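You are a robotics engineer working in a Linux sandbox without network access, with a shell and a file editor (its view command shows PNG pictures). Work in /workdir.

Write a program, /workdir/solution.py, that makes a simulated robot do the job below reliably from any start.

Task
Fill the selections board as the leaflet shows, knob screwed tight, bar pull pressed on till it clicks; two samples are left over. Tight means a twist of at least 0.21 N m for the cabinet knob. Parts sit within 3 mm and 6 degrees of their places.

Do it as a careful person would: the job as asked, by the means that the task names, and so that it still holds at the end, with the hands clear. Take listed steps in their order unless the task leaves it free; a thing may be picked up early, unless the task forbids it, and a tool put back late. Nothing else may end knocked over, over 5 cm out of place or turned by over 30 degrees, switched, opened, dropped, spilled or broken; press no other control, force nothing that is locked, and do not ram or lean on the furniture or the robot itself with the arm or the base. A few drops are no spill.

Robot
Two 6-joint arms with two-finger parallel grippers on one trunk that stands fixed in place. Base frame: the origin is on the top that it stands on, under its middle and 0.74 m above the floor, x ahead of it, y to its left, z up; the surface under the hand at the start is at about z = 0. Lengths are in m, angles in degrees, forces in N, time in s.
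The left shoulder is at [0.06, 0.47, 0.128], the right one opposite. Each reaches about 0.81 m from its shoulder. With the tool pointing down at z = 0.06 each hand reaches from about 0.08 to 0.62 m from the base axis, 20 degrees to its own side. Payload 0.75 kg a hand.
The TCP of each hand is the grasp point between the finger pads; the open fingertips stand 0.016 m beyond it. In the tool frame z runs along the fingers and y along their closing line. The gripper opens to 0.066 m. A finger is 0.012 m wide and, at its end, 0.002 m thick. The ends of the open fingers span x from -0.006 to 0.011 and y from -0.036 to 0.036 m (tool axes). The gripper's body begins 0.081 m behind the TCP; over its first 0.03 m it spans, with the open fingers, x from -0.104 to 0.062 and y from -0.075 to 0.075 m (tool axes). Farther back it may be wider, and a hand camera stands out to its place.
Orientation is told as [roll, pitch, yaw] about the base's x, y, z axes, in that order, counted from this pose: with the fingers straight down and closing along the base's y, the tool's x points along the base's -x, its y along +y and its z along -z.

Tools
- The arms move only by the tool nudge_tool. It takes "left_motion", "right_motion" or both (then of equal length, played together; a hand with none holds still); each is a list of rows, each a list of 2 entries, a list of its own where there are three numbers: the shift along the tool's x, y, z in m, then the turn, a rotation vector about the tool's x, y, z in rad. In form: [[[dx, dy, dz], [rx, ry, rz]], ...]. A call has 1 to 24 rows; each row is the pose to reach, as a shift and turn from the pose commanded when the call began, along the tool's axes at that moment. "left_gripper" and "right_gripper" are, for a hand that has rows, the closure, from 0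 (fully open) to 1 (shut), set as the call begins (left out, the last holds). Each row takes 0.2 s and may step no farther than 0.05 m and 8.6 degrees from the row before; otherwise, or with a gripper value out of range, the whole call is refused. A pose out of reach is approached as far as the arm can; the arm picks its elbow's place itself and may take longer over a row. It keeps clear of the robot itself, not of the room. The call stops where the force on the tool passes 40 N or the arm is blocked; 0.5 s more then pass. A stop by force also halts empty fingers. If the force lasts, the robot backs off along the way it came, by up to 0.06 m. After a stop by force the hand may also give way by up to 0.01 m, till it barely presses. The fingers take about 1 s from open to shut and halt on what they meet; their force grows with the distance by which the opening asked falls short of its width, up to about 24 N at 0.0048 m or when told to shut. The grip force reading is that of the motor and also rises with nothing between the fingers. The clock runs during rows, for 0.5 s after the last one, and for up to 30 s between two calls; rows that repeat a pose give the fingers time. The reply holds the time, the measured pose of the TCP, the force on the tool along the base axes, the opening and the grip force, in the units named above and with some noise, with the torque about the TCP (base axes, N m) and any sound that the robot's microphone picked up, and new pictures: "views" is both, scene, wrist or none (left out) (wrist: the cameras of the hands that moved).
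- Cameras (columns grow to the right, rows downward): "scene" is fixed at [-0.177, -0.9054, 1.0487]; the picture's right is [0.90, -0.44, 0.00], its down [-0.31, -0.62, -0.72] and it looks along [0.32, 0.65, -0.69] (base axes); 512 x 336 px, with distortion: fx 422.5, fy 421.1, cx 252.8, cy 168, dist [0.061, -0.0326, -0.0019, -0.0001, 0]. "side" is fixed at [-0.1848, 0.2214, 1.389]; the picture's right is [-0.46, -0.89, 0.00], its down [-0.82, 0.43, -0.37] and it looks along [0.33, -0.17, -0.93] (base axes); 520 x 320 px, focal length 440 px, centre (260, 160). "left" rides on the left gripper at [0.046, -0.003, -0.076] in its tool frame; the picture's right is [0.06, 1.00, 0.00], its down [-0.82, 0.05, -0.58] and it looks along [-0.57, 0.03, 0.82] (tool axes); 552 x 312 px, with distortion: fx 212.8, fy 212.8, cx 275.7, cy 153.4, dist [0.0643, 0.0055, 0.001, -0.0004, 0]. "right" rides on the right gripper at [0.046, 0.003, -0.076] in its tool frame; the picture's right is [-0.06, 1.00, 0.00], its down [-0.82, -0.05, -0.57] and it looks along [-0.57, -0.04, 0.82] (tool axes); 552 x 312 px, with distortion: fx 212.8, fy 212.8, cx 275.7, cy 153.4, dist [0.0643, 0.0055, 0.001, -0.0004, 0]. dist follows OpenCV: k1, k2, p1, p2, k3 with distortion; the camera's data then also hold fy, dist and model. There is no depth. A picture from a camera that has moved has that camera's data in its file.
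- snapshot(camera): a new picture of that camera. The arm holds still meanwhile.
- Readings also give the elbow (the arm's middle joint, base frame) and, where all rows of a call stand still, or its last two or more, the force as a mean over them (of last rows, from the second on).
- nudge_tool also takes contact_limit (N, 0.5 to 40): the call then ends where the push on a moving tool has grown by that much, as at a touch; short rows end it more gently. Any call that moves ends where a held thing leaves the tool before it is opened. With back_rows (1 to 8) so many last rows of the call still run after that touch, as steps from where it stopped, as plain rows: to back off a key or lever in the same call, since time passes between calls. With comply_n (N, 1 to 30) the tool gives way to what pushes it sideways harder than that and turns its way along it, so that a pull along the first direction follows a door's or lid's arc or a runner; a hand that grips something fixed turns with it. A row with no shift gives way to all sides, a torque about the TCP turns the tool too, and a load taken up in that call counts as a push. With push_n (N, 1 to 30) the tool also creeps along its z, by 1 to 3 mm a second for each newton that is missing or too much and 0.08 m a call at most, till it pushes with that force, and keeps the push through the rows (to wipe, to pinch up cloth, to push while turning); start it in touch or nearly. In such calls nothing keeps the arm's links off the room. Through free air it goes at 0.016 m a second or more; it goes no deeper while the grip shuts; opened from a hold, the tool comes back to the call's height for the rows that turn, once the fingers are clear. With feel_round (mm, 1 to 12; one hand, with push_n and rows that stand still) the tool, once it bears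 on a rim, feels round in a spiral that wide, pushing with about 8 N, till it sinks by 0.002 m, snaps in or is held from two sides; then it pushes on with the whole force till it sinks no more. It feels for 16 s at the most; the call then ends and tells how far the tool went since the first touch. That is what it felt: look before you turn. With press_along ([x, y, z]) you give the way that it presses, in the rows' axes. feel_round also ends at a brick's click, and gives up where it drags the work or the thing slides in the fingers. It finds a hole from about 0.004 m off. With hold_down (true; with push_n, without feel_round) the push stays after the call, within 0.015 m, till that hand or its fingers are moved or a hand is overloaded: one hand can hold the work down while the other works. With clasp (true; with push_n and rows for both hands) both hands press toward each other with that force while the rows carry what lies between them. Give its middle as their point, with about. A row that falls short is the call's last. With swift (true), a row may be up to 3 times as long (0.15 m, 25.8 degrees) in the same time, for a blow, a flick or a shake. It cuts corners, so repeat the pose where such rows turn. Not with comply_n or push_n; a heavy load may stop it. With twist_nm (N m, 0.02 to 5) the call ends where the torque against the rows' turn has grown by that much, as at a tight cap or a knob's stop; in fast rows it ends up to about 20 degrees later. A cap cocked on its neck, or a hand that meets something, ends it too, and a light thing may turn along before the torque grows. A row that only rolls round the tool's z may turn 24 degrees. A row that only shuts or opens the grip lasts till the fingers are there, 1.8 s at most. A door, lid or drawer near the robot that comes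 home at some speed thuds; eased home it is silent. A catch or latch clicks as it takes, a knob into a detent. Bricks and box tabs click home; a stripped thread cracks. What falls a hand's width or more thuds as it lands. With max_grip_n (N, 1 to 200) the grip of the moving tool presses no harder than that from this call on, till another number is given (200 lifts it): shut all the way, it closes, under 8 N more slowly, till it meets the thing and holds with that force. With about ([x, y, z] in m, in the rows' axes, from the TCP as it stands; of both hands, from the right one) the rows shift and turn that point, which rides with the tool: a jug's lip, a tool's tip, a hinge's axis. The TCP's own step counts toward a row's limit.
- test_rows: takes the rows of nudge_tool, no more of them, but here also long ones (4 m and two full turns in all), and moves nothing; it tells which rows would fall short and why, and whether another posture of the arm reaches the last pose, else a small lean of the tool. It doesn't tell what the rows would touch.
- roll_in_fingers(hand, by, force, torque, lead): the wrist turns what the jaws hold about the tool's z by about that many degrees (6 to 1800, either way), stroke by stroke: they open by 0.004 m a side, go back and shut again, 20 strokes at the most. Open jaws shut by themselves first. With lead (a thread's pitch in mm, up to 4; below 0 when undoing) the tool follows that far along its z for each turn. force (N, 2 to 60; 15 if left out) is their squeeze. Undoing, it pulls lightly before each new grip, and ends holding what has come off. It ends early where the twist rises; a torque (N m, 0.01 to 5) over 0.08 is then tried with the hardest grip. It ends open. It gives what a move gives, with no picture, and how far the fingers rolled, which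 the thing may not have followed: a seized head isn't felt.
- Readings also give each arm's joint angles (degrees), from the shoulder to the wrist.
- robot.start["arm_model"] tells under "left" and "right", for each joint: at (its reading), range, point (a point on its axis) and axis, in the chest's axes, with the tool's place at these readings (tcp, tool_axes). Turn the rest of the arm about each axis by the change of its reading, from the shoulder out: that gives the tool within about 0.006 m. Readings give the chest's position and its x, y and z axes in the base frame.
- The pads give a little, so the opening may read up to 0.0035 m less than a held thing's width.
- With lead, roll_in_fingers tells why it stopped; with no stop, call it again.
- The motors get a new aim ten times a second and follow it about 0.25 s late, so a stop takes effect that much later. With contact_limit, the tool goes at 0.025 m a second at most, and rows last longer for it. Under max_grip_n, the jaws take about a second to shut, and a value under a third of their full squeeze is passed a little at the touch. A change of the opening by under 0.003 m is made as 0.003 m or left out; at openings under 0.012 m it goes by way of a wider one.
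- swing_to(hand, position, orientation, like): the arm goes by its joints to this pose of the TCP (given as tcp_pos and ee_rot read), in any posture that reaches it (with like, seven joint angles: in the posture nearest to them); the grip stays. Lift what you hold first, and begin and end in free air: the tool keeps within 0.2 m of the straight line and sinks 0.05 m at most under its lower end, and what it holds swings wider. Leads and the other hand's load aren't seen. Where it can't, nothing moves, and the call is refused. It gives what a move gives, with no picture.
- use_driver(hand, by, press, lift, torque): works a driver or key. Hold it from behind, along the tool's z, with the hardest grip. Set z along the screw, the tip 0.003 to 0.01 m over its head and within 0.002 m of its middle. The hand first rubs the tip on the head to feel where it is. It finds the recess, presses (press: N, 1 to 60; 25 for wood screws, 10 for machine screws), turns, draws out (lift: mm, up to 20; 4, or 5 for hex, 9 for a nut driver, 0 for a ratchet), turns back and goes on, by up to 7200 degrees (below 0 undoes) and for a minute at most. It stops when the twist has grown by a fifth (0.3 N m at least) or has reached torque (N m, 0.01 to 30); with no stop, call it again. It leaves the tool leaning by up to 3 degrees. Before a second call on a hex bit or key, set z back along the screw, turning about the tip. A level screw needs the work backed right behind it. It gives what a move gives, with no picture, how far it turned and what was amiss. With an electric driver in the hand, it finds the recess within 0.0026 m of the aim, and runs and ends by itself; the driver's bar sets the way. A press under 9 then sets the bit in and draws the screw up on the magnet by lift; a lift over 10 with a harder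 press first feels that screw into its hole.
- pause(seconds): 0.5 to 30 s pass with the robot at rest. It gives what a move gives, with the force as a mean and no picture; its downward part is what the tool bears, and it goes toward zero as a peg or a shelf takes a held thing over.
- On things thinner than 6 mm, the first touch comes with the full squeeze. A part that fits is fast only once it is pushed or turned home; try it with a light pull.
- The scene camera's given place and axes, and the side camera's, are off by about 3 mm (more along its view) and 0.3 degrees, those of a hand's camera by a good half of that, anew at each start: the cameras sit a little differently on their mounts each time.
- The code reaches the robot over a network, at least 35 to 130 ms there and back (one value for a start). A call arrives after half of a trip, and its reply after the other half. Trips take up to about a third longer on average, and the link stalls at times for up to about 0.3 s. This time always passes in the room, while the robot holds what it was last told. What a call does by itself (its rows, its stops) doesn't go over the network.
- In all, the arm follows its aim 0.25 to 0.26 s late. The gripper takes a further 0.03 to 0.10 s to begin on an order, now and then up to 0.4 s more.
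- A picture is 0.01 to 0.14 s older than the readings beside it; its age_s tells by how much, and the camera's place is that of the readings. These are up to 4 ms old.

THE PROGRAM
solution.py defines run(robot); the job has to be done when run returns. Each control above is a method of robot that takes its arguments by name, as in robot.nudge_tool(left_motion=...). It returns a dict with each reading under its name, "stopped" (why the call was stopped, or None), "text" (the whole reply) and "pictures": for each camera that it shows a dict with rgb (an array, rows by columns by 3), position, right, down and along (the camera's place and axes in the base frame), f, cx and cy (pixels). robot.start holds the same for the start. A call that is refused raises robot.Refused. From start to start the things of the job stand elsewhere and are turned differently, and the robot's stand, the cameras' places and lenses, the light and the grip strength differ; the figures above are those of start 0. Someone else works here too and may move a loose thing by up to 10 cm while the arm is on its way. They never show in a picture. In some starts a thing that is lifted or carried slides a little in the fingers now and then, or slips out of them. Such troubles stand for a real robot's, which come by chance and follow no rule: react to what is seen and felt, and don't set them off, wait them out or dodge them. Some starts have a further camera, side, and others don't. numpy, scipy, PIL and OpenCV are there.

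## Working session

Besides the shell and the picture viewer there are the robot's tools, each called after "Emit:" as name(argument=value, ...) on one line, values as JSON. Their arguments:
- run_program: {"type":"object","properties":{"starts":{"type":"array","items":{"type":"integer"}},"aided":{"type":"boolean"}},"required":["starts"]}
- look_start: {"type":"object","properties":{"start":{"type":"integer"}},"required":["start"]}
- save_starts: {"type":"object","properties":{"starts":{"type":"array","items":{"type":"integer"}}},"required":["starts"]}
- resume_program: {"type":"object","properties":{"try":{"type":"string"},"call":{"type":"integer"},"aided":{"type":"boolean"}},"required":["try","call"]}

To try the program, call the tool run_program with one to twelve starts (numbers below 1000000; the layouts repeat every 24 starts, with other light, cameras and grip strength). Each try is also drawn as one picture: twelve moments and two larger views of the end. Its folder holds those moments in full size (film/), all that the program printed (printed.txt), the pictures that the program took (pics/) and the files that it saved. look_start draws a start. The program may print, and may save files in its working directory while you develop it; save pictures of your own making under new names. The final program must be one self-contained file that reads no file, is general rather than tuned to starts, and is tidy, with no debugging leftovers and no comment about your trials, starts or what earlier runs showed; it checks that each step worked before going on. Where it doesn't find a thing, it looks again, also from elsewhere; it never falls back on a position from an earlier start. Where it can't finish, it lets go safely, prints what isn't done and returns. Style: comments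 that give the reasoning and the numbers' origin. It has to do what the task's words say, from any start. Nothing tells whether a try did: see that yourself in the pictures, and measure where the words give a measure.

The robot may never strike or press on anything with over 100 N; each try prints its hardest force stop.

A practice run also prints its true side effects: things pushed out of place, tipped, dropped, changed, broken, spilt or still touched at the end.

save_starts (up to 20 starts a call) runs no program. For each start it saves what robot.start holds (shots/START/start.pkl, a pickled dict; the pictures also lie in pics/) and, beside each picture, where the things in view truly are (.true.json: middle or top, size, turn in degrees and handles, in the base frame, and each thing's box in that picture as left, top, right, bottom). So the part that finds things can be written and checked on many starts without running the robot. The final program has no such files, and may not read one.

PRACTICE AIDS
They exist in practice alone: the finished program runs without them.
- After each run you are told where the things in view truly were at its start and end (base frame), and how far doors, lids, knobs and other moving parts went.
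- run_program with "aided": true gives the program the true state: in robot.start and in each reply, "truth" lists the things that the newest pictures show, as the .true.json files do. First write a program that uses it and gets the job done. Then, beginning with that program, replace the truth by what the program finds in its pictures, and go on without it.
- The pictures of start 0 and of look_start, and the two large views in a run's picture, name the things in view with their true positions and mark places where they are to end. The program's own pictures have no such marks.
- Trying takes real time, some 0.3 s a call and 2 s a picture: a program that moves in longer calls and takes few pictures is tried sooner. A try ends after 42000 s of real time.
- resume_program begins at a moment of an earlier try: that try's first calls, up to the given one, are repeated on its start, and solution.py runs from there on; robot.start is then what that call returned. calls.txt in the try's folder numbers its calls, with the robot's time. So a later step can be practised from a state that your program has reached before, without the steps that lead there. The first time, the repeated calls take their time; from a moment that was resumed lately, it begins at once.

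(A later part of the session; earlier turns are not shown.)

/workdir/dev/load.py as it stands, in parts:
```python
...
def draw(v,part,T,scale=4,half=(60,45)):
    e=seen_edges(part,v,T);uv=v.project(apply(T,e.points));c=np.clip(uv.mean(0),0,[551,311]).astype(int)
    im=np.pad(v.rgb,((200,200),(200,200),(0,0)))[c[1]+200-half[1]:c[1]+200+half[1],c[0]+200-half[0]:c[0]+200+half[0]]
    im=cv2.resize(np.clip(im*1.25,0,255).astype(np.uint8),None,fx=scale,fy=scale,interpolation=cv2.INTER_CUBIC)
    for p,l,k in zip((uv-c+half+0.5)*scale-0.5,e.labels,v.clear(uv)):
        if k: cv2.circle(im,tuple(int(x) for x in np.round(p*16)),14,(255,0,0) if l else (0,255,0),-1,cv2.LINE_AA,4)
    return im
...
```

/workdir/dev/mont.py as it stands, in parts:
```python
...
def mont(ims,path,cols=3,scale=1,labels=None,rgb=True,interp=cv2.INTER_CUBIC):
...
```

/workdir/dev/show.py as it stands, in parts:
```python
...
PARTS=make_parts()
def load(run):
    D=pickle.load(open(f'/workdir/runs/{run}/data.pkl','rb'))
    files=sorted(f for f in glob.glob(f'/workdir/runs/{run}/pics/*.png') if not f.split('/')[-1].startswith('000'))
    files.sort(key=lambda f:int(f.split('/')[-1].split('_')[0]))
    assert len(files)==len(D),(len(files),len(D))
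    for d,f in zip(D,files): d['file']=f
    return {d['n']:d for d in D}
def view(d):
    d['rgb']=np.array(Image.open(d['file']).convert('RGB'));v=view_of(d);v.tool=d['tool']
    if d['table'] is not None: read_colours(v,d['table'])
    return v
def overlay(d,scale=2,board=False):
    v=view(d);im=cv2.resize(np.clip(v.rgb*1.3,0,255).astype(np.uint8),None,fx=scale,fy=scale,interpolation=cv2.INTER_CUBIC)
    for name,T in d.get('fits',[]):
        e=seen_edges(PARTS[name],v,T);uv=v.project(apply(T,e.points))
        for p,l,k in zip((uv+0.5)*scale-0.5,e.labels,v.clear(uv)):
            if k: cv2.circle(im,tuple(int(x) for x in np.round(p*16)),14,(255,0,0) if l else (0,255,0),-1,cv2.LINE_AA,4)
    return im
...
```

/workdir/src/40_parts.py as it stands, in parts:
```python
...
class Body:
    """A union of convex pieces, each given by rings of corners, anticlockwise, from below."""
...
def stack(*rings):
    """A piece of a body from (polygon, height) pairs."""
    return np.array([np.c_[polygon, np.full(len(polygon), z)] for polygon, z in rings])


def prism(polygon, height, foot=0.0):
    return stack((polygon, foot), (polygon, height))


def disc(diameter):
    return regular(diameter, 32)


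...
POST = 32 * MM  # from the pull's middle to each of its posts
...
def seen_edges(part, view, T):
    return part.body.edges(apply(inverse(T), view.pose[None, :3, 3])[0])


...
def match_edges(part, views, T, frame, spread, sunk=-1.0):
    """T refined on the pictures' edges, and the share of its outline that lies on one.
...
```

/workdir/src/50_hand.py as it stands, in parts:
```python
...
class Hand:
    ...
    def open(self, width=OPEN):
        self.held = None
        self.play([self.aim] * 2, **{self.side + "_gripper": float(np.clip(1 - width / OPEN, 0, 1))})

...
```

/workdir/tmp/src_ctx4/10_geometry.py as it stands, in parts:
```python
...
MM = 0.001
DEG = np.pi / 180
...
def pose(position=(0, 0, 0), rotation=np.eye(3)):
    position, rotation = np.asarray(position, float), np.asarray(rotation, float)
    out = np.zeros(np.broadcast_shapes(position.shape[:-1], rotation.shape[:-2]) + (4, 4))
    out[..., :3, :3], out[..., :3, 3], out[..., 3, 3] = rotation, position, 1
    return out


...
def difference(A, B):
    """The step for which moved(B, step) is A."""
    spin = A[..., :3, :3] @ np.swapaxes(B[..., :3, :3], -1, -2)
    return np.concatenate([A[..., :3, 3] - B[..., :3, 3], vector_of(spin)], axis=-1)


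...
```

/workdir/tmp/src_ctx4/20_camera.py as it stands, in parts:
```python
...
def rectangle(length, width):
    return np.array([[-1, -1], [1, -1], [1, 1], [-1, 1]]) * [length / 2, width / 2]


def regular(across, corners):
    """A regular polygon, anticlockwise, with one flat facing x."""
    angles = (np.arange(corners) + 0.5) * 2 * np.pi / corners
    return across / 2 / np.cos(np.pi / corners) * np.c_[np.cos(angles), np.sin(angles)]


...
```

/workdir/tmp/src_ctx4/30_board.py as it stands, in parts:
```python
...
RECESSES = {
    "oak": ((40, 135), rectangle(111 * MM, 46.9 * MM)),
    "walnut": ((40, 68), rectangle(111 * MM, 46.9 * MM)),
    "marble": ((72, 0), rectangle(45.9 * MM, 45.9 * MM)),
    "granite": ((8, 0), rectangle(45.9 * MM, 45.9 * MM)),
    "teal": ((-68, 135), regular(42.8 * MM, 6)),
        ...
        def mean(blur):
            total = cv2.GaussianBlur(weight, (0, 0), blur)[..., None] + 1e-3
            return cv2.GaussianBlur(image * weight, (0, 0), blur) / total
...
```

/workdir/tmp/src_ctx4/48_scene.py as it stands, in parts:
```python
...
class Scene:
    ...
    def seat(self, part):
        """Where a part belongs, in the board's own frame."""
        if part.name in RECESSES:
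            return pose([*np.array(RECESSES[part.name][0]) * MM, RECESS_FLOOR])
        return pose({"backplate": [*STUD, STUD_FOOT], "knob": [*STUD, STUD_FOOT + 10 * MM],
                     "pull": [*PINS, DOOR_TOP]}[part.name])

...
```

View /workdir/tmp/a.png

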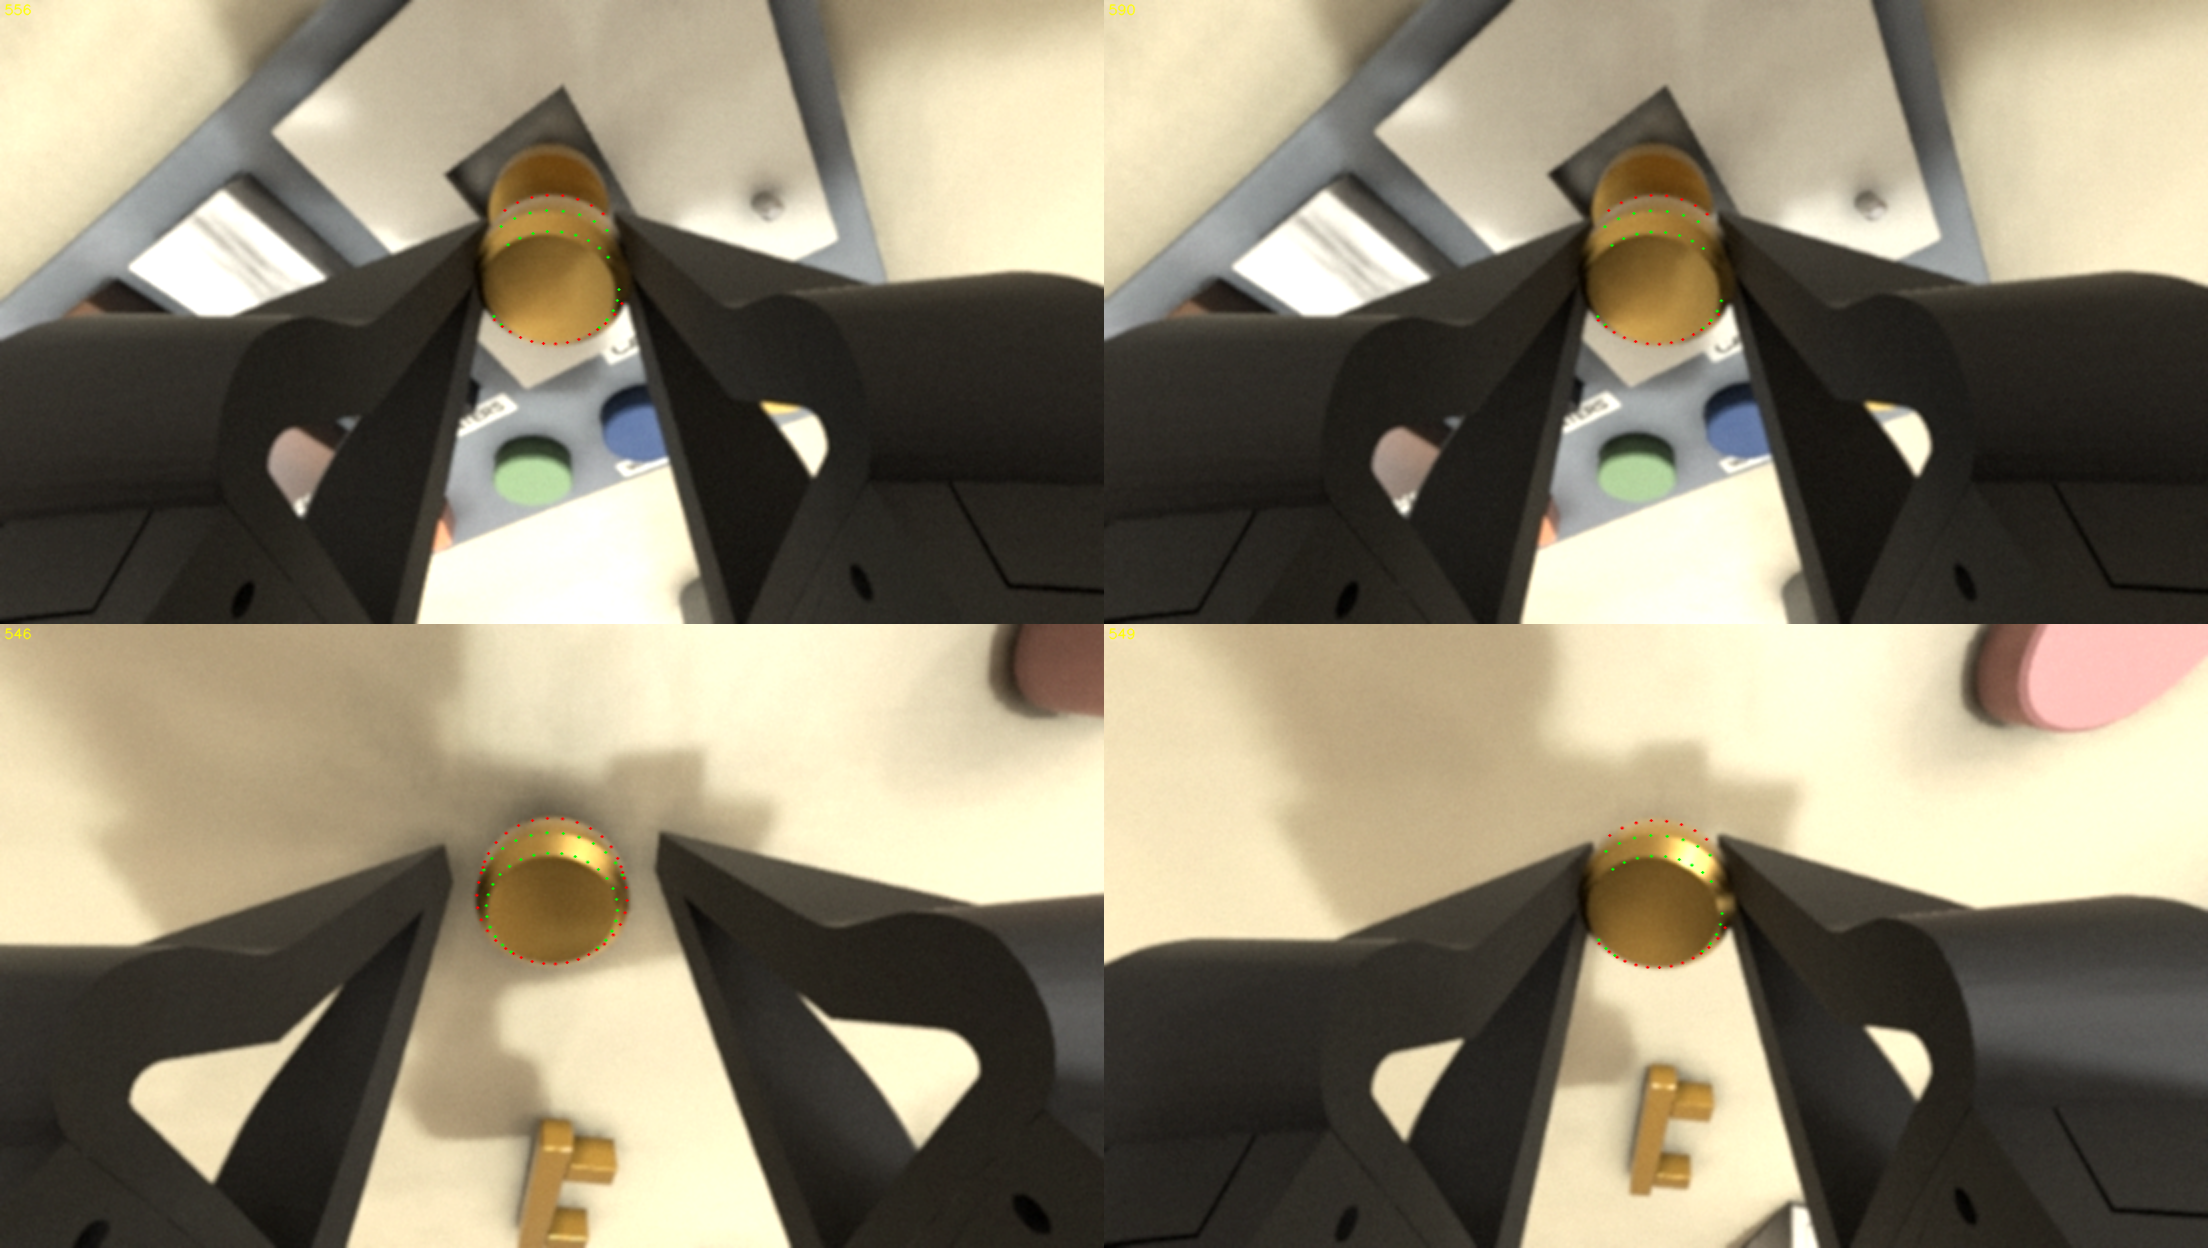

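```bash
cd /workdir && awk '$1>=604 && $1<=628' runs/021_start2/moves.txt | cut -c1-200; awk '$1>=610 && $1<=628' runs/021_start2/log.txt | grep "held\|board"; python3 - <<'E'
exec(open('/workdir/dev/show.py').read().split("if __name__")[0])
D=load('021_start2');print([n for n in D if 610<n<632])
mont([overlay(D[n],1) for n in D if 611<n<632],'/workdir/tmp/a.png',3,labels=[n for n in D if 611<n<632])
E
```

```text
605 1058.9 nudge r 17 {} [0.3469, -0.0616, 0.0683] [-1.2, -2.2, 4.7] 0.0285 []
606 1060.3 nudge r 4 {} [0.3478, -0.0602, 0.068] [4.4, 4.4, 5.7] 0.0285 []
607 1061.7 nudge r 4 {} [0.3504, -0.0632, 0.0681] [4.8, 3.6, 7.7] 0.0285 []
608 1063.2 nudge r 4 {} [0.349, -0.063, 0.0684] [2.4, -0.6, 8.8] 0.0285 []
609 1065.0 nudge r 6 {} [0.344, -0.06, 0.0686] [3.1, 5.4, 9.4] 0.0285 []
610 1066.8 nudge r 6 {} [0.347, -0.0617, 0.0681] [-6.6, -8.5, 5.3] 0.0285 []
611 1070.8 nudge r 17 {} [0.3458, -0.061, 0.0721] [1.5, 1.6, 3.9] 0.0285 []
613 1075.2 nudge r 17 {} [0.3466, -0.0615, 0.0735] [1.7, 1.9, 4.0] 0.0285 []
615 1079.6 nudge r 17 {} [0.3488, -0.0609, 0.0767] [2.3, 1.9, 4.1] 0.0285 []
617 1083.9 nudge r 17 {} [0.3485, -0.0614, 0.0771] [0.4, 2.1, 3.6] 0.0285 []
619 1088.3 nudge r 17 {} [0.3506, -0.0623, 0.0723] [2.3, 0.6, 3.4] 0.0285 []
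620 1089.7 nudge r 4 {} [0.3501, -0.0633, 0.0693] [-3.5, -4.2, 0.0] 0.0285 []
621 1091.2 nudge r 4 {} [0.3503, -0.0635, 0.0691] [2.9, 1.6, 5.4] 0.0285 []
622 1092.7 nudge r 4 {} [0.3506, -0.0639, 0.069] [1.8, 1.5, 5.6] 0.0285 []
623 1093.9 nudge r 2 {'right_gripper': 0.242} [0.3505, -0.0635, 0.0689] [-2.7, -2.8, 1.3] 0.0497 []
624 1095.5 nudge r 5 {} [0.3506, -0.0659, 0.0974] [0.7, 1.4, -5.2] 0.0497 []
627 1097.8 nudge r 6 {} [0.4208, -0.0613, 0.1228] [-15.4, -15.9, -5.6] 0.0497 []
612   held [ 0.9 -0.3 -2.3 -0.1  0.7  0. ] 0.76 0.71
612   board 1 [ 0.1  0.5  0.4 -0.1 -0.  -0.1] 0.82
614   held [-1.3  0.7  0.8  0.   4.7 -0. ] 0.6 0.71
614   board 1 [ 0.1  0.4  0.4 -0.1 -0.  -0.1] 0.83
616   held [ 0.9  0.2 -0.6  0.   1.  -0. ] 0.69 0.72
616   board 1 [ 0.2  0.5  0.5 -0.1 -0.  -0.2] 0.8
618   held [ 0.2  0.2  0.3  0.1  1.5 -0.1] 0.63 0.61
618   board 1 [ 0.2  0.4  0.3 -0.1 -0.  -0.1] 0.8
625   board 4 [-0.4  1.2  0.4  0.1  0.   0. ] 0.65
628   board 4 [-0.5  1.5  0.2  0.   0.   0.1] 0.84
[612, 614, 616, 618, 625, 628]
```

View /workdir/tmp/a.png

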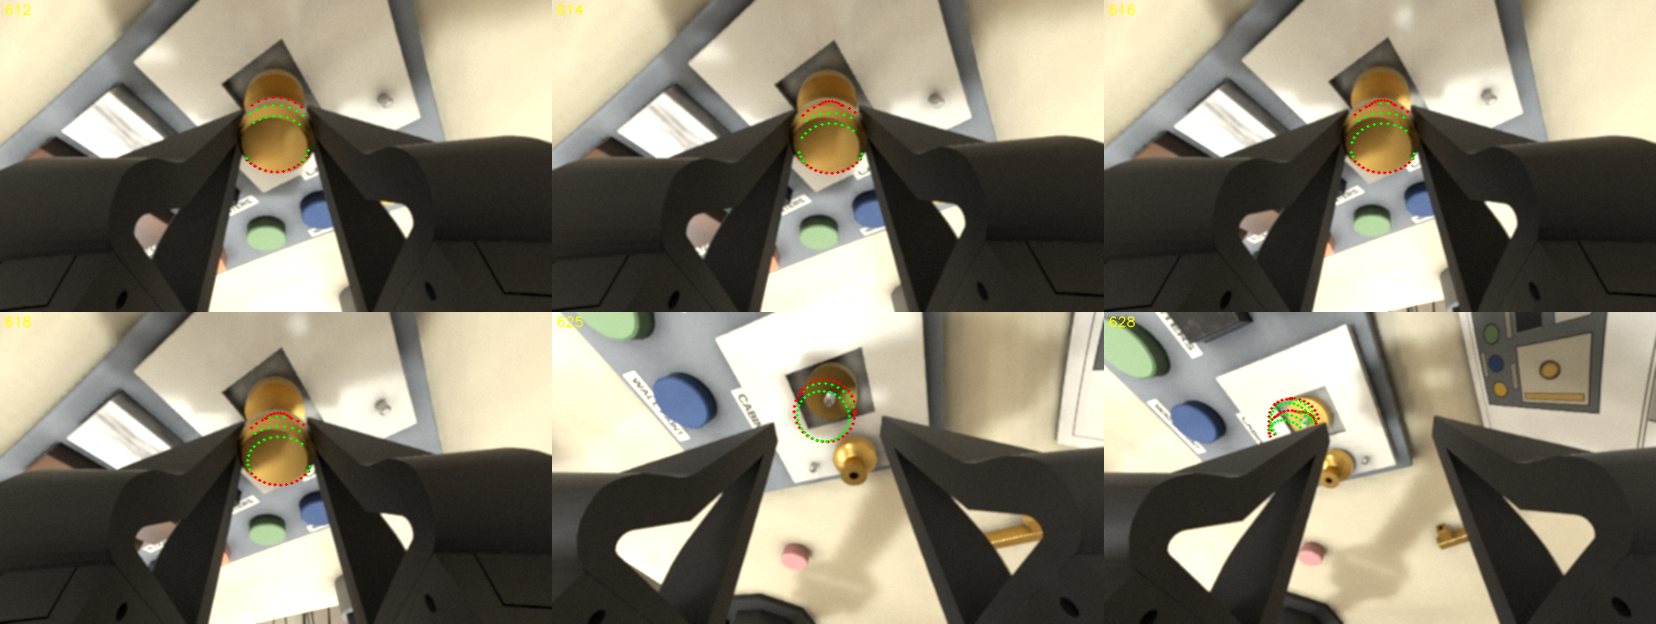

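```bash
cd /workdir && grep -h "^[0-9]* seated" runs/021_start*/log.txt | sort -k3,3 -s | cut -d' ' -f3- | cut -c1-110; cat > dev/seat.py <<'E'
exec(open('/workdir/dev/show.py').read().split("if __name__")[0])
SC=Scene(pose(),[])
def seated_views(run):
    D=load(run);out=[]
    for n,d in D.items():
        if 'in_board' in d:
            name=d['fits'][0][0]
            if out and out[-1][0]==name and n-out[-1][1][-1]['n']<8 and len(out[-1][1])<2: out[-1][1].append(d)
            else: out.append((name,[d]))
    return out
def bview(d):
    v=view(d);v.pose=d['in_board'];return v
E
cat > tmp/s1.py <<'E'
exec(open('/workdir/dev/seat.py').read())
ims=[]
for run in ['021_start1','021_start17','021_start7']:
    S=seated_views(run)
    for name,ds in [s for s in S if s[0]=='pull'][-2:]:
        for d in ds: ims.append(draw(bview(d),PARTS[name],SC.seat(PARTS[name]),3,(85,60)))
mont(ims,'/workdir/tmp/a.png',4)
E
python3 tmp/s1.py
```

```text
backplate [-0.1  0.4  0.3  0.3  0.4 -0. ] 1.84 rise 0.4 T[ 40. -95.  30.] y-76.0 t0
backplate [-0.2  0.9  0.4  0.3 -0.1  0. ] 1.9 rise 0.4 T[ 40. -95.  30.] y-166.0 t0
backplate [ 0.3  0.8 -0.1  0.7 -0.3 -0. ] 1.86 rise 0.1 T[ 40. -94.  30.] y73.0 t0
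backplate [ 0.7  0.4  0.5  0.4 -0.2  0. ] 1.83 rise 0.6 T[ 41. -95.  30.] y-156.0 t180
blue [-0.4 -0.4 -1.8 -0.7 -0.6 -0. ] 1.87 rise -1.5 T[-68. -72.  21.] y-33.0 t0
blue [-0.3  0.1 -1.5 -0.3 -0.5  0. ] 1.83 rise -1.3 T[-68. -72.  21.] y-47.0 t0
blue [-0.3 -0.1 -1.9  0.2 -0.2 -0. ] 1.91 rise -1.8 T[-68. -72.  21.] y116.0 t0
blue [-0.5 -0.4 -1.5 -0.3 -0.5 -0. ] 1.86 rise -1.3 T[-69. -72.  21.] y120.0 t0
granite [-0.3  0.4 -1.1 -0.1 -1.2 -0.2] 1.73 rise -0.6 T[ 8.  1. 22.] y-90.0 t0
granite [ 0.1 -0.  -1.9 -0.2  1.1 -0.1] 1.65 rise -1.4 T[ 8.  0. 22.] y180.0 t0
granite [ 0.1 -0.1 -2.7 -0.5  2.9  0.1] 1.46 rise -1.3 T[ 8.  0. 22.] y-90.0 t0
granite [ 0.5 -0.  -1.9 -0.1  1.2 -0.2] 1.57 rise -1.3 T[ 8.  0. 22.] y-90.0 t0
green [ 0.3  0.3 -2.1 -0.4 -0.5 -0. ] 1.89 rise -1.9 T[-68. -12.  21.] y180.0 t0
green [ 0.6 -0.2 -2.3  0.2 -0.5  0. ] 1.96 rise -2.2 T[-68. -13.  21.] y-86.0 t0
green [-0.1  0.3 -2.2 -0.1 -1.7  0. ] 1.93 rise -1.6 T[-69. -12.  21.] y101.0 t0
green [-0.6  0.3 -1.7  0.   0.1  0. ] 1.89 rise -1.7 T[-69. -12.  21.] y148.0 t0
knob [ 0.   0.8  0.4  2.6  0.3 -0. ] 1.62 rise 1.1 T[ 40. -95.  56.] y31.0 t0
knob [ 0.4 -0.2 -0.1 -0.9 -1.3  0. ] 1.64 rise 0.3 T[ 40. -97.  49.] y16.0 t0
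knob [ 0.1 -2.1 -0.2 -6.6 -0.4  0. ] 1.67 rise 1.5 T[ 40. -95.  55.] y137.0 t0
knob [ 0.3 -0.1  0.2 -0.5 -1.1  0. ] 1.62 rise 0.5 T[ 39. -96.  50.] y5.0 t0
knob [ -0.6   3.   -1.2 -11.1  13.6  -0. ] 0.49 rise 2.8 T[  43. -143.   45.] y-65.0 t180
knob [ 0.2  0.7 -0.4  2.3 -0.4 -0. ] 1.56 rise 0.2 T[ 40. -95.  55.] y35.0 t0
knob [ 0.3 -0.1  0.4 -0.5 -1.1 -0. ] 1.67 rise 0.8 T[ 38. -96.  50.] y-79.0 t0
marble [-0.2 -0.5 -1.  -1.1 -0.1  0. ] 1.79 rise -0.5 T[72.  0. 22.] y180.0 t0
marble [ 0.2 -0.2 -1.2 -0.1  0.3  0.5] 1.82 rise -1.1 T[72.  0. 22.] y-180.0 t0
marble [-0.2 -0.6 -0.5 -0.4  0.2  0. ] 1.71 rise -0.3 T[72.  0. 22.] y-90.0 t0
marble [-0.4  0.5 -0.8 -0.6 -0.3 -0. ] 1.65 rise -0.5 T[72.  1. 22.] y-90.0 t0
oak [ 0.8 -0.5 -1.  -0.1 -0.3  0. ] 1.96 rise -0.7 T[ 40. 135.  22.] y-90.0 t0
oak [ 0.3 -0.1 -1.3  0.3 -0.4  0.1] 1.94 rise -0.8 T[ 40. 135.  22.] y90.0 t0
oak [ 0.6 -0.3 -0.6  0.2 -0.4 -0.1] 1.94 rise -0.1 T[ 40. 135.  22.] y-90.0 t0
oak [ 0.8 -0.6 -1.1 -0.5 -0.5 -0.1] 1.96 rise -0.4 T[ 40. 135.  22.] y-90.0 t0
orange [-0.1  0.1 -1.1  0.6  0.5  0.1] 1.86 rise -0.8 T[-68.  68.  21.] y-90.0 t0
orange [ 0.6  0.6 -1.2  2.7 -1.9 -0.3] 1.8 rise 0.0 T[-68.  68.  21.] y-150.0 t0
orange [-0.6  0.3 -1.   1.  -0.  -0.4] 1.79 rise -0.6 T[-68.  68.  21.] y-90.0 t0
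orange [-0.   0.3 -0.5  0.6 -1.5 -0.6] 1.91 rise 0.2 T[-68.  68.  21.] y90.0 t0
pull [ 1.8  0.  -2.  -0.   0.2 -0.1] 1.94 rise -1.8 T[  40. -148.   48.] y-90.0 t0
pull [ 0.   0.9 -1.4  1.4  0.3 -0.1] 1.69 rise -1.0 T[  40. -148.   47.] y-90.0 t0
pull [ 2.3 -0.  -2.9 -0.3 -0.2 -0.1] 1.93 rise -2.7 T[  38. -147.   48.] y90.0 t0
pull [-0.  -0.  -1.4 -2.   0.3 -0.2] 1.53 rise -1.0 T[  38. -147.   47.] y90.0 t0
pull [ 1.3  0.5 -1.   0.1 -0.4 -0.1] 1.93 rise -0.7 T[  38. -147.   48.] y-90.0 t0
pull [-0.   0.1 -1.1 -1.6  0.1 -0.3] 1.62 rise -0.9 T[  38. -147.   47.] y-90.0 t0
teal [ 0.4 -0.1 -1.6  1.1 -3.  -0.6] 1.84 rise -0.2 T[-68. 135.  21.] y150.0 t0
teal [ 0.8  0.2 -1.2  0.2 -2.7 -0.1] 1.87 rise -0.2 T[-68. 135.  21.] y150.0 t0
teal [-0.1  0.2 -1.6  0.8 -1.8 -0.4] 1.87 rise -0.8 T[-68. 135.  21.] y-90.0 t0
teal [ 0.4 -0.  -1.5 -1.6 -3.7  0.2] 1.88 rise 0.1 T[-68. 135.  21.] y-30.0 t0
walnut [-0.1  0.1 -0.8 -0.6 -0.4 -0.1] 1.82 rise -0.2 T[40. 68. 22.] y90.0 t0
walnut [ 0.5 -0.5 -1.1 -0.1 -0.4 -0.1] 1.84 rise -0.7 T[40. 68. 22.] y90.0 t0
walnut [ 0.6 -0.1 -1.1  0.1 -0.4  0.2] 1.88 rise -0.7 T[40. 68. 22.] y90.0 t0
walnut [ 0.5  0.3 -1.2 -0.  -0.3  0.2] 1.91 rise -0.9 T[40. 68. 22.] y-90.0 t0
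yellow [ 0.3  0.1 -1.8  0.5 -0.5  0. ] 1.76 rise -1.6 T[ -68. -132.   21.] y-146.0 t0
yellow [ 0.2  0.5 -1.8 -0.2 -0.3  0. ] 1.82 rise -1.6 T[ -68. -132.   21.] y0.0 t0
yellow [ 0.7  0.2 -1.   0.7 -0.4  0. ] 1.7 rise -0.7 T[ -67. -132.   21.] y-107.0 t0
yellow [-0.4 -0.4 -1.5  0.2 -0.  -0. ] 1.7 rise -1.4 T[ -68. -132.   21.] y-99.0 t0
```

View /workdir/tmp/a.png

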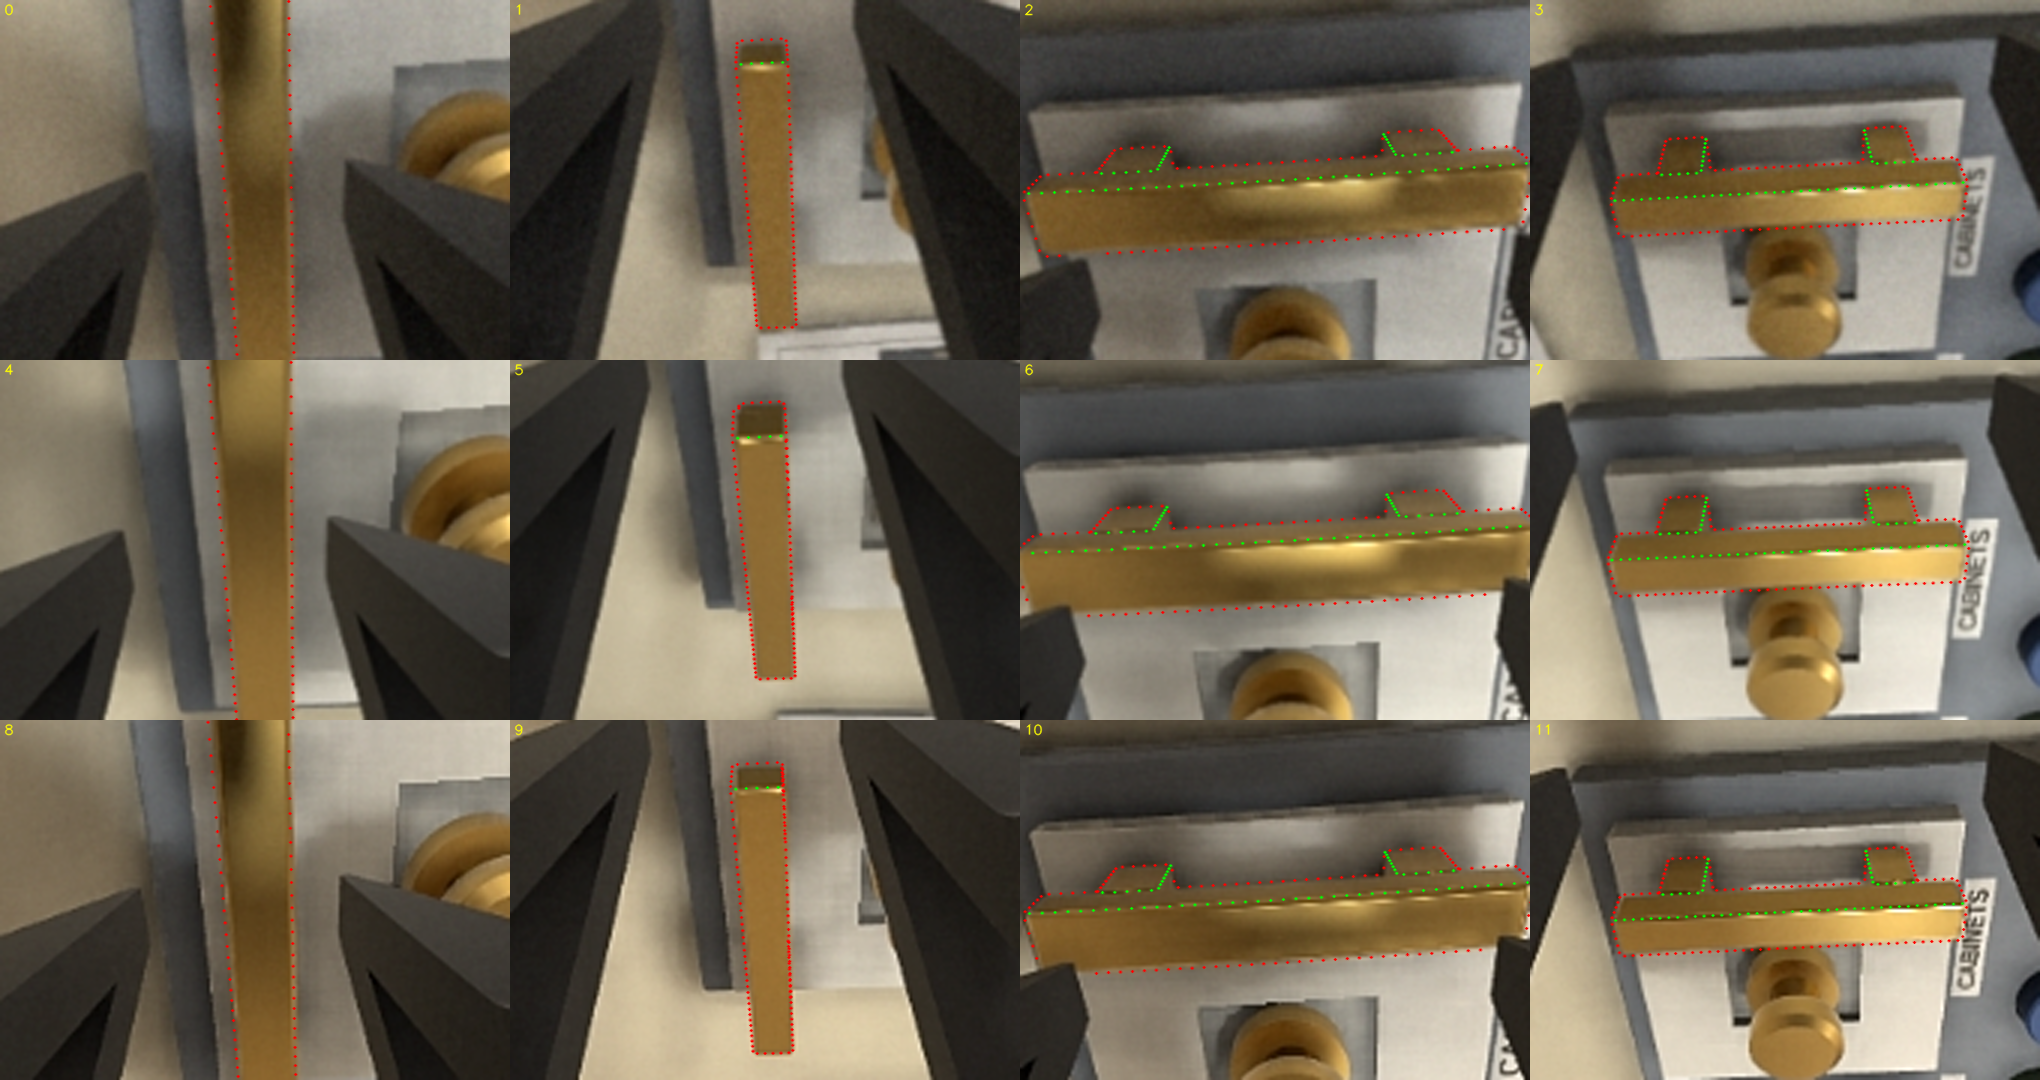

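```bash
cd /workdir && cat > tmp/s2.py <<'E'
exec(open('/workdir/dev/seat.py').read())
ims=[]
S=seated_views('021_start17')
for nm in ['green','granite','teal','knob']:
    name,ds=[s for s in S if s[0]==nm][-1]
    for d in ds:
        v=bview(d);T=SC.seat(PARTS[name]);e=seen_edges(PARTS[name],v,T)
        ims.append(draw(v,PARTS[name],T,5 if d is ds[0] else 7,(50,50) if d is ds[0] else (36,36))[:500,:500])
mont(ims,'/workdir/tmp/a.png',4)
E
python3 tmp/s2.py
```

```text
(no output)
```

View /workdir/tmp/a.png

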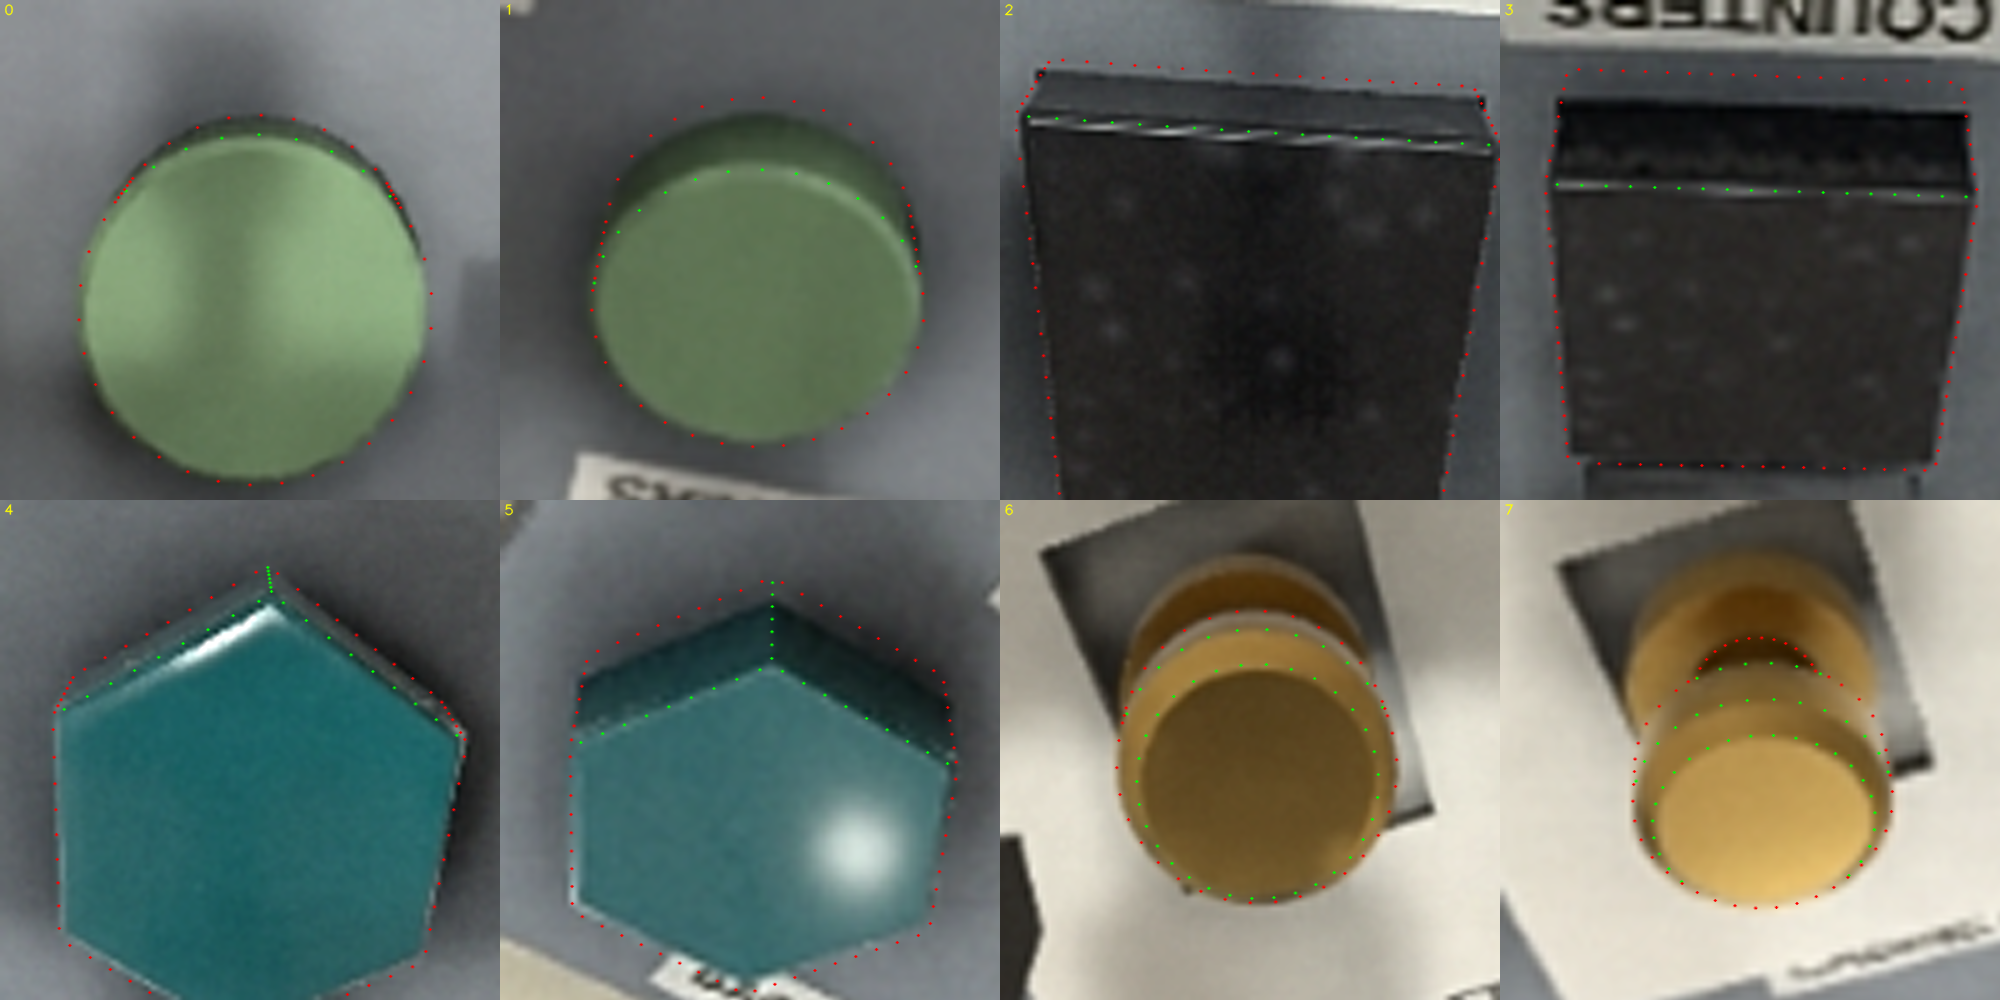

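```bash
cd /workdir && cat > tmp/s3.py <<'E'
exec(open('/workdir/dev/seat.py').read())
import copy
RUNS=sorted(r.split('/')[-1] for r in glob.glob('/workdir/runs/021_*'))
INST={}
for run in RUNS:
    for name,ds in seated_views(run): INST.setdefault(name,[]).append([bview(d) for d in ds])
def bev(shape,h,b,foot=0):
    b=max(b,0.02)
    return stack(*[(shape(2*i*MM),z*MM) for i,z in((b,foot),(0,foot+b),(0,h-b),(b,h))])
def mk(kind,p):
    if kind=='slab': return Body(bev(lambda i:rectangle(p[0]*MM-i,p[1]*MM-i),p[2],p[3]))
    if kind=='square': return Body(bev(lambda i:rectangle(p[0]*MM-i,p[0]*MM-i),p[1],p[2]))
    if kind=='hex': return Body(bev(lambda i:regular(p[0]*MM-i,6),p[1],p[2]))
    if kind in('puck','plate'): return Body(bev(lambda i:disc(p[0]*MM-i),p[1],p[2]))
KINDS=dict(slab=(['oak','walnut'],[110,46,19]),square=(['marble','granite'],[45,20]),hex=(['teal','orange'],[42,18]),puck=(['green','blue','yellow'],[38,18]),plate=(['backplate'],[34,10]))
def evaluate(names,body):
    two,one,sh=[],[],[]
    for nm in names:
        part=copy.copy(PARTS[nm]);part.body=body;seat=SC.seat(part);sunk=6*MM if nm in RECESSES else MM
        for V in INST[nm]:
            sp=np.array([1.5*MM,1.5*MM,3*MM,.2*DEG,.2*DEG,DEG*(part.period>0)])
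            f,s=match_edges(part,V,seat,seat,sp,sunk);two.append(difference(f,seat)[2]/MM);sh.append(s)
            f1,s=match_edges(part,V[:1],f,f,sp,sunk);one.append(difference(f1,seat)[2]/MM)
    return np.array(two),np.array(one),np.mean(sh)
if __name__=='__main__':
  for kind,(names,p) in KINDS.items():
    for b in (0,0.5,0.8,1.1,1.5,2):
        two,one,sh=evaluate(names,mk(kind,p+[b]));print(kind,b,f'two {two.mean():.2f}+-{two.std():.2f} one {one.mean():.2f}+-{one.std():.2f} share {sh:.2f}',one.round(1))
E
python3 tmp/s3.py
```

```text
slab 0 two -0.83+-0.25 one -0.84+-0.26 share 0.96 [-1.  -1.3 -0.5 -0.9 -0.5 -0.7 -0.8 -1. ]
slab 0.5 two 0.25+-0.30 one 0.37+-0.32 share 0.95 [ 0.1 -0.2  0.9  0.4  0.6  0.5  0.4  0.2]
slab 0.8 two 0.81+-0.39 one 0.98+-0.45 share 0.95 [1.2 0.  1.6 1.3 1.  1.1 1.  0.6]
slab 1.1 two 0.86+-0.56 one 0.98+-0.63 share 0.95 [ 0.3 -0.   1.9  1.8  1.   1.2  1.   0.7]
slab 1.5 two 0.94+-0.44 one 0.96+-0.44 share 0.95 [0.4 0.2 1.6 1.  1.3 1.3 1.1 0.8]
slab 2 two 1.19+-0.40 one 1.27+-0.40 share 0.96 [0.8 0.6 2.  1.1 1.5 1.4 1.5 1.2]
square 0 two -1.35+-0.71 one -1.57+-0.73 share 0.91 [-1.2 -1.1 -0.5 -0.9 -1.5 -2.2 -2.7 -2.4]
square 0.5 two -0.41+-0.79 one -0.52+-0.97 share 0.91 [-0.  -0.   0.8  0.3 -0.  -1.5 -1.9 -1.8]
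square 0.8 two -0.01+-0.61 one -0.21+-0.91 share 0.92 [ 0.2  0.   0.8  0.4  1.  -1.  -1.6 -1.3]
square 1.1 two 0.38+-0.51 one 0.14+-0.82 share 0.90 [ 0.2  0.1  0.7  0.5  1.7 -0.6 -1.2 -0.2]
square 1.5 two 0.52+-0.44 one 0.28+-0.59 share 0.93 [ 0.4  0.7  1.1  0.6  0.3 -0.7 -0.6  0.5]
square 2 two 0.77+-0.64 one 0.47+-0.85 share 0.94 [ 0.9  1.   1.6  1.2  0.6 -0.2 -1.2 -0.2]
hex 0 two -1.39+-0.42 one -2.17+-0.94 share 0.92 [-3.6 -3.1 -2.7 -2.7 -1.6 -1.7 -1.1 -0.8]
hex 0.5 two -0.43+-0.48 one -0.71+-0.89 share 0.92 [-1.8 -1.9 -1.3 -1.1 -0.1 -0.2  0.2  0.6]
hex 0.8 two 0.03+-0.34 one 0.09+-0.43 share 0.87 [ 0.2 -0.8 -0.  -0.1  0.1  0.4  0.2  0.8]
hex 1.1 two 0.65+-0.32 one 0.96+-0.44 share 0.82 [1.6 0.2 1.4 1.3 0.7 0.9 0.5 1. ]
hex 1.5 two 0.81+-0.49 one 0.60+-0.61 share 0.86 [ 0.2  0.1 -0.1  1.   0.9  0.1  0.8  1.8]
hex 2 two 0.92+-0.34 one 0.56+-0.56 share 0.89 [ 1.3  0.2  0.8 -0.5  0.3  0.2  0.9  1.1]
puck 0 two -1.62+-0.34 one -1.74+-0.51 share 0.91 [-2.3 -2.8 -1.7 -2.1 -2.1 -1.6 -1.8 -1.6 -1.4 -1.4 -0.7 -1.5]
puck 0.5 two -0.81+-0.31 one -0.54+-0.59 share 0.92 [-1.2 -1.6 -0.6 -1.  -0.8 -0.5 -0.5 -0.7 -0.2  0.2  0.6 -0.2]
puck 0.8 two -0.61+-0.25 one -0.39+-0.52 share 0.93 [-0.9 -1.4 -0.3 -0.9 -0.5 -0.5 -0.1 -0.6 -0.1  0.4  0.5 -0.2]
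puck 1.1 two -0.25+-0.25 one -0.03+-0.45 share 0.93 [-0.5 -1.  -0.1 -0.5 -0.1  0.1  0.1 -0.   0.4  0.2  0.9  0.2]
puck 1.5 two 0.17+-0.28 one 0.35+-0.46 share 0.93 [-0.1 -0.6  0.2  0.1  0.8  0.7  0.2  0.6  0.8  0.1  1.   0.6]
puck 2 two 0.56+-0.29 one 0.45+-0.51 share 0.93 [-0.  -0.9  0.4  0.3  0.7  0.8  0.3  0.5  0.8  0.5  1.4  0.6]
plate 0 two 0.40+-0.23 one 0.79+-0.10 share 0.96 [0.8 0.6 0.9 0.8]
plate 0.5 two 1.38+-0.17 one 2.27+-0.13 share 0.96 [2.4 2.1 2.2 2.3]
plate 0.8 two 1.70+-0.10 one 2.38+-0.14 share 0.96 [2.4 2.2 2.4 2.6]
plate 1.1 two 1.81+-0.23 one 2.80+-0.30 share 0.84 [3.  2.6 2.4 3.2]
plate 1.5 two 2.20+-0.23 one 3.13+-0.30 share 0.77 [3.2 3.  2.8 3.6]
plate 2 two 2.61+-0.26 one 3.23+-0.28 share 0.72 [3.6 2.9 3.1 3.3]
```

```bash
cd /workdir && cat > tmp/s4.py <<'E'
exec(open('/workdir/tmp/s3.py').read().split("if __name__")[0])
for L,W,H,b in ((100,13,33,0),(100,13,33,0.6),(100,13,33,1),(100,13,33,1.4),(99,13,33,1),(100,12.5,33,1),(100,12,33,0.6)):
    part=copy.copy(PARTS['pull']);part.body=Body(bev(lambda i:rectangle(L*MM-i,W*MM-i),H,b,H-W),*(prism(rectangle(W*MM,W*MM)+[x,0],(H-W+1.5)*MM) for x in(-POST,POST)))
    seat=SC.seat(part);o=[]
    for V in INST['pull']:
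        sp=np.array([1.5*MM,1.5*MM,3*MM,.5*DEG,.2*DEG,DEG])
        f,s=match_edges(part,V,seat,seat,sp,MM);f1,s1=match_edges(part,V[:1],f,f,sp,MM)
        o.append(np.r_[difference(f,seat)[:3]/MM,s,difference(f1,seat)[:3]/MM,s1])
    print(L,W,H,b);o=np.array(o);print(' pre ',o[::2].mean(0),o[::2,4].round(1),'\n post',o[1::2].mean(0))
for top,topz,sh,shz in((27,29,32,25.3),(26,29,32,25.3),(26.5,29,32,25.5),(26,29,32,26)):
    head=[(disc(a*MM),z*MM) for a,z in((30,15.5),(32,17.5),(sh,shz),(top,topz))]
    part=copy.copy(PARTS['knob']);part.body=Body(prism(disc(17.2*MM),16*MM),stack(*head));seat=SC.seat(part);o=[]
    for V in [INST['knob'][k] for k in (1,3,6)]:
        sp=np.array([1.5*MM,1.5*MM,3*MM,.2*DEG,.2*DEG,0])
        f,s=match_edges(part,V,seat,seat,sp,MM);f1,s1=match_edges(part,V[:1],f,f,sp,MM)
        o.append(np.r_[difference(f,seat)[:3]/MM,s,difference(f1,seat)[:3]/MM,s1])
    print(top,topz,sh,shz,np.mean(o,0),np.array(o)[:,6])
E
python3 tmp/s4.py
```

```text
100 13 33 0
 pre  [ 0.97  0.22 -1.1   0.95  1.02  0.21 -1.04  0.96] [1.2 0.8 1.1] 
 post [-0.02  0.37 -1.31  0.75 -0.41  0.5  -2.39  0.79]
100 13 33 0.6
 pre  [ 0.66  0.23  0.17  0.95  0.88  0.2  -0.05  0.97] [1.2 0.4 1. ] 
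 post [ 0.07  0.31 -0.71  0.97 -0.08  0.34 -0.9   0.93]
100 13 33 1
 pre  [0.81 0.22 0.21 0.96 0.94 0.22 0.07 0.97] [1.1 0.8 0.9] 
 post [ 0.08  0.29 -0.31  0.96 -0.01  0.27  0.    0.91]
100 13 33 1.4
 pre  [0.62 0.23 0.65 0.95 0.74 0.23 0.63 0.97] [0.9 0.5 0.8] 
 post [0.07 0.22 0.12 0.95 0.06 0.25 0.39 0.92]
99 13 33 1
 pre  [0.35 0.23 0.89 0.95 0.42 0.24 1.01 0.97] [0.6 0.2 0.5] 
 post [ 0.12  0.27 -0.21  0.97 -0.04  0.17  0.62  0.96]
100 12.5 33 1
 pre  [-0.04  0.31  1.35  0.95  0.51  0.32  1.52  0.95] [0.8 0.2 0.6] 
 post [ 0.08 -0.22  0.32  0.95  0.01 -0.33  0.95  0.89]
100 12 33 0.6
 pre  [-0.52  0.55  4.01  0.87 -0.22  0.6   6.67  0.8 ] [ 0.4 -1.1  0.1] 
 post [ 0.05 -0.47  0.08  0.94 -0.04 -0.74  0.68  0.84]
27 29 32 25.3 [-0.12  0.14  0.24  0.95 -0.07  0.11  0.45  1.  ] [0.06 0.46 0.83]
26 29 32 25.3 [-0.    0.04  0.37  0.95  0.    0.03  0.39  0.99] [0.15 0.37 0.67]
26.5 29 32 25.5 [-0.09  0.1   0.1   0.96 -0.12  0.12 -0.09  0.99] [-0.42  0.03  0.12]
26 29 32 26 [-0.02  0.05 -0.04  0.96 -0.07  0.06 -0.26  1.  ] [-0.59 -0.35  0.15]
```

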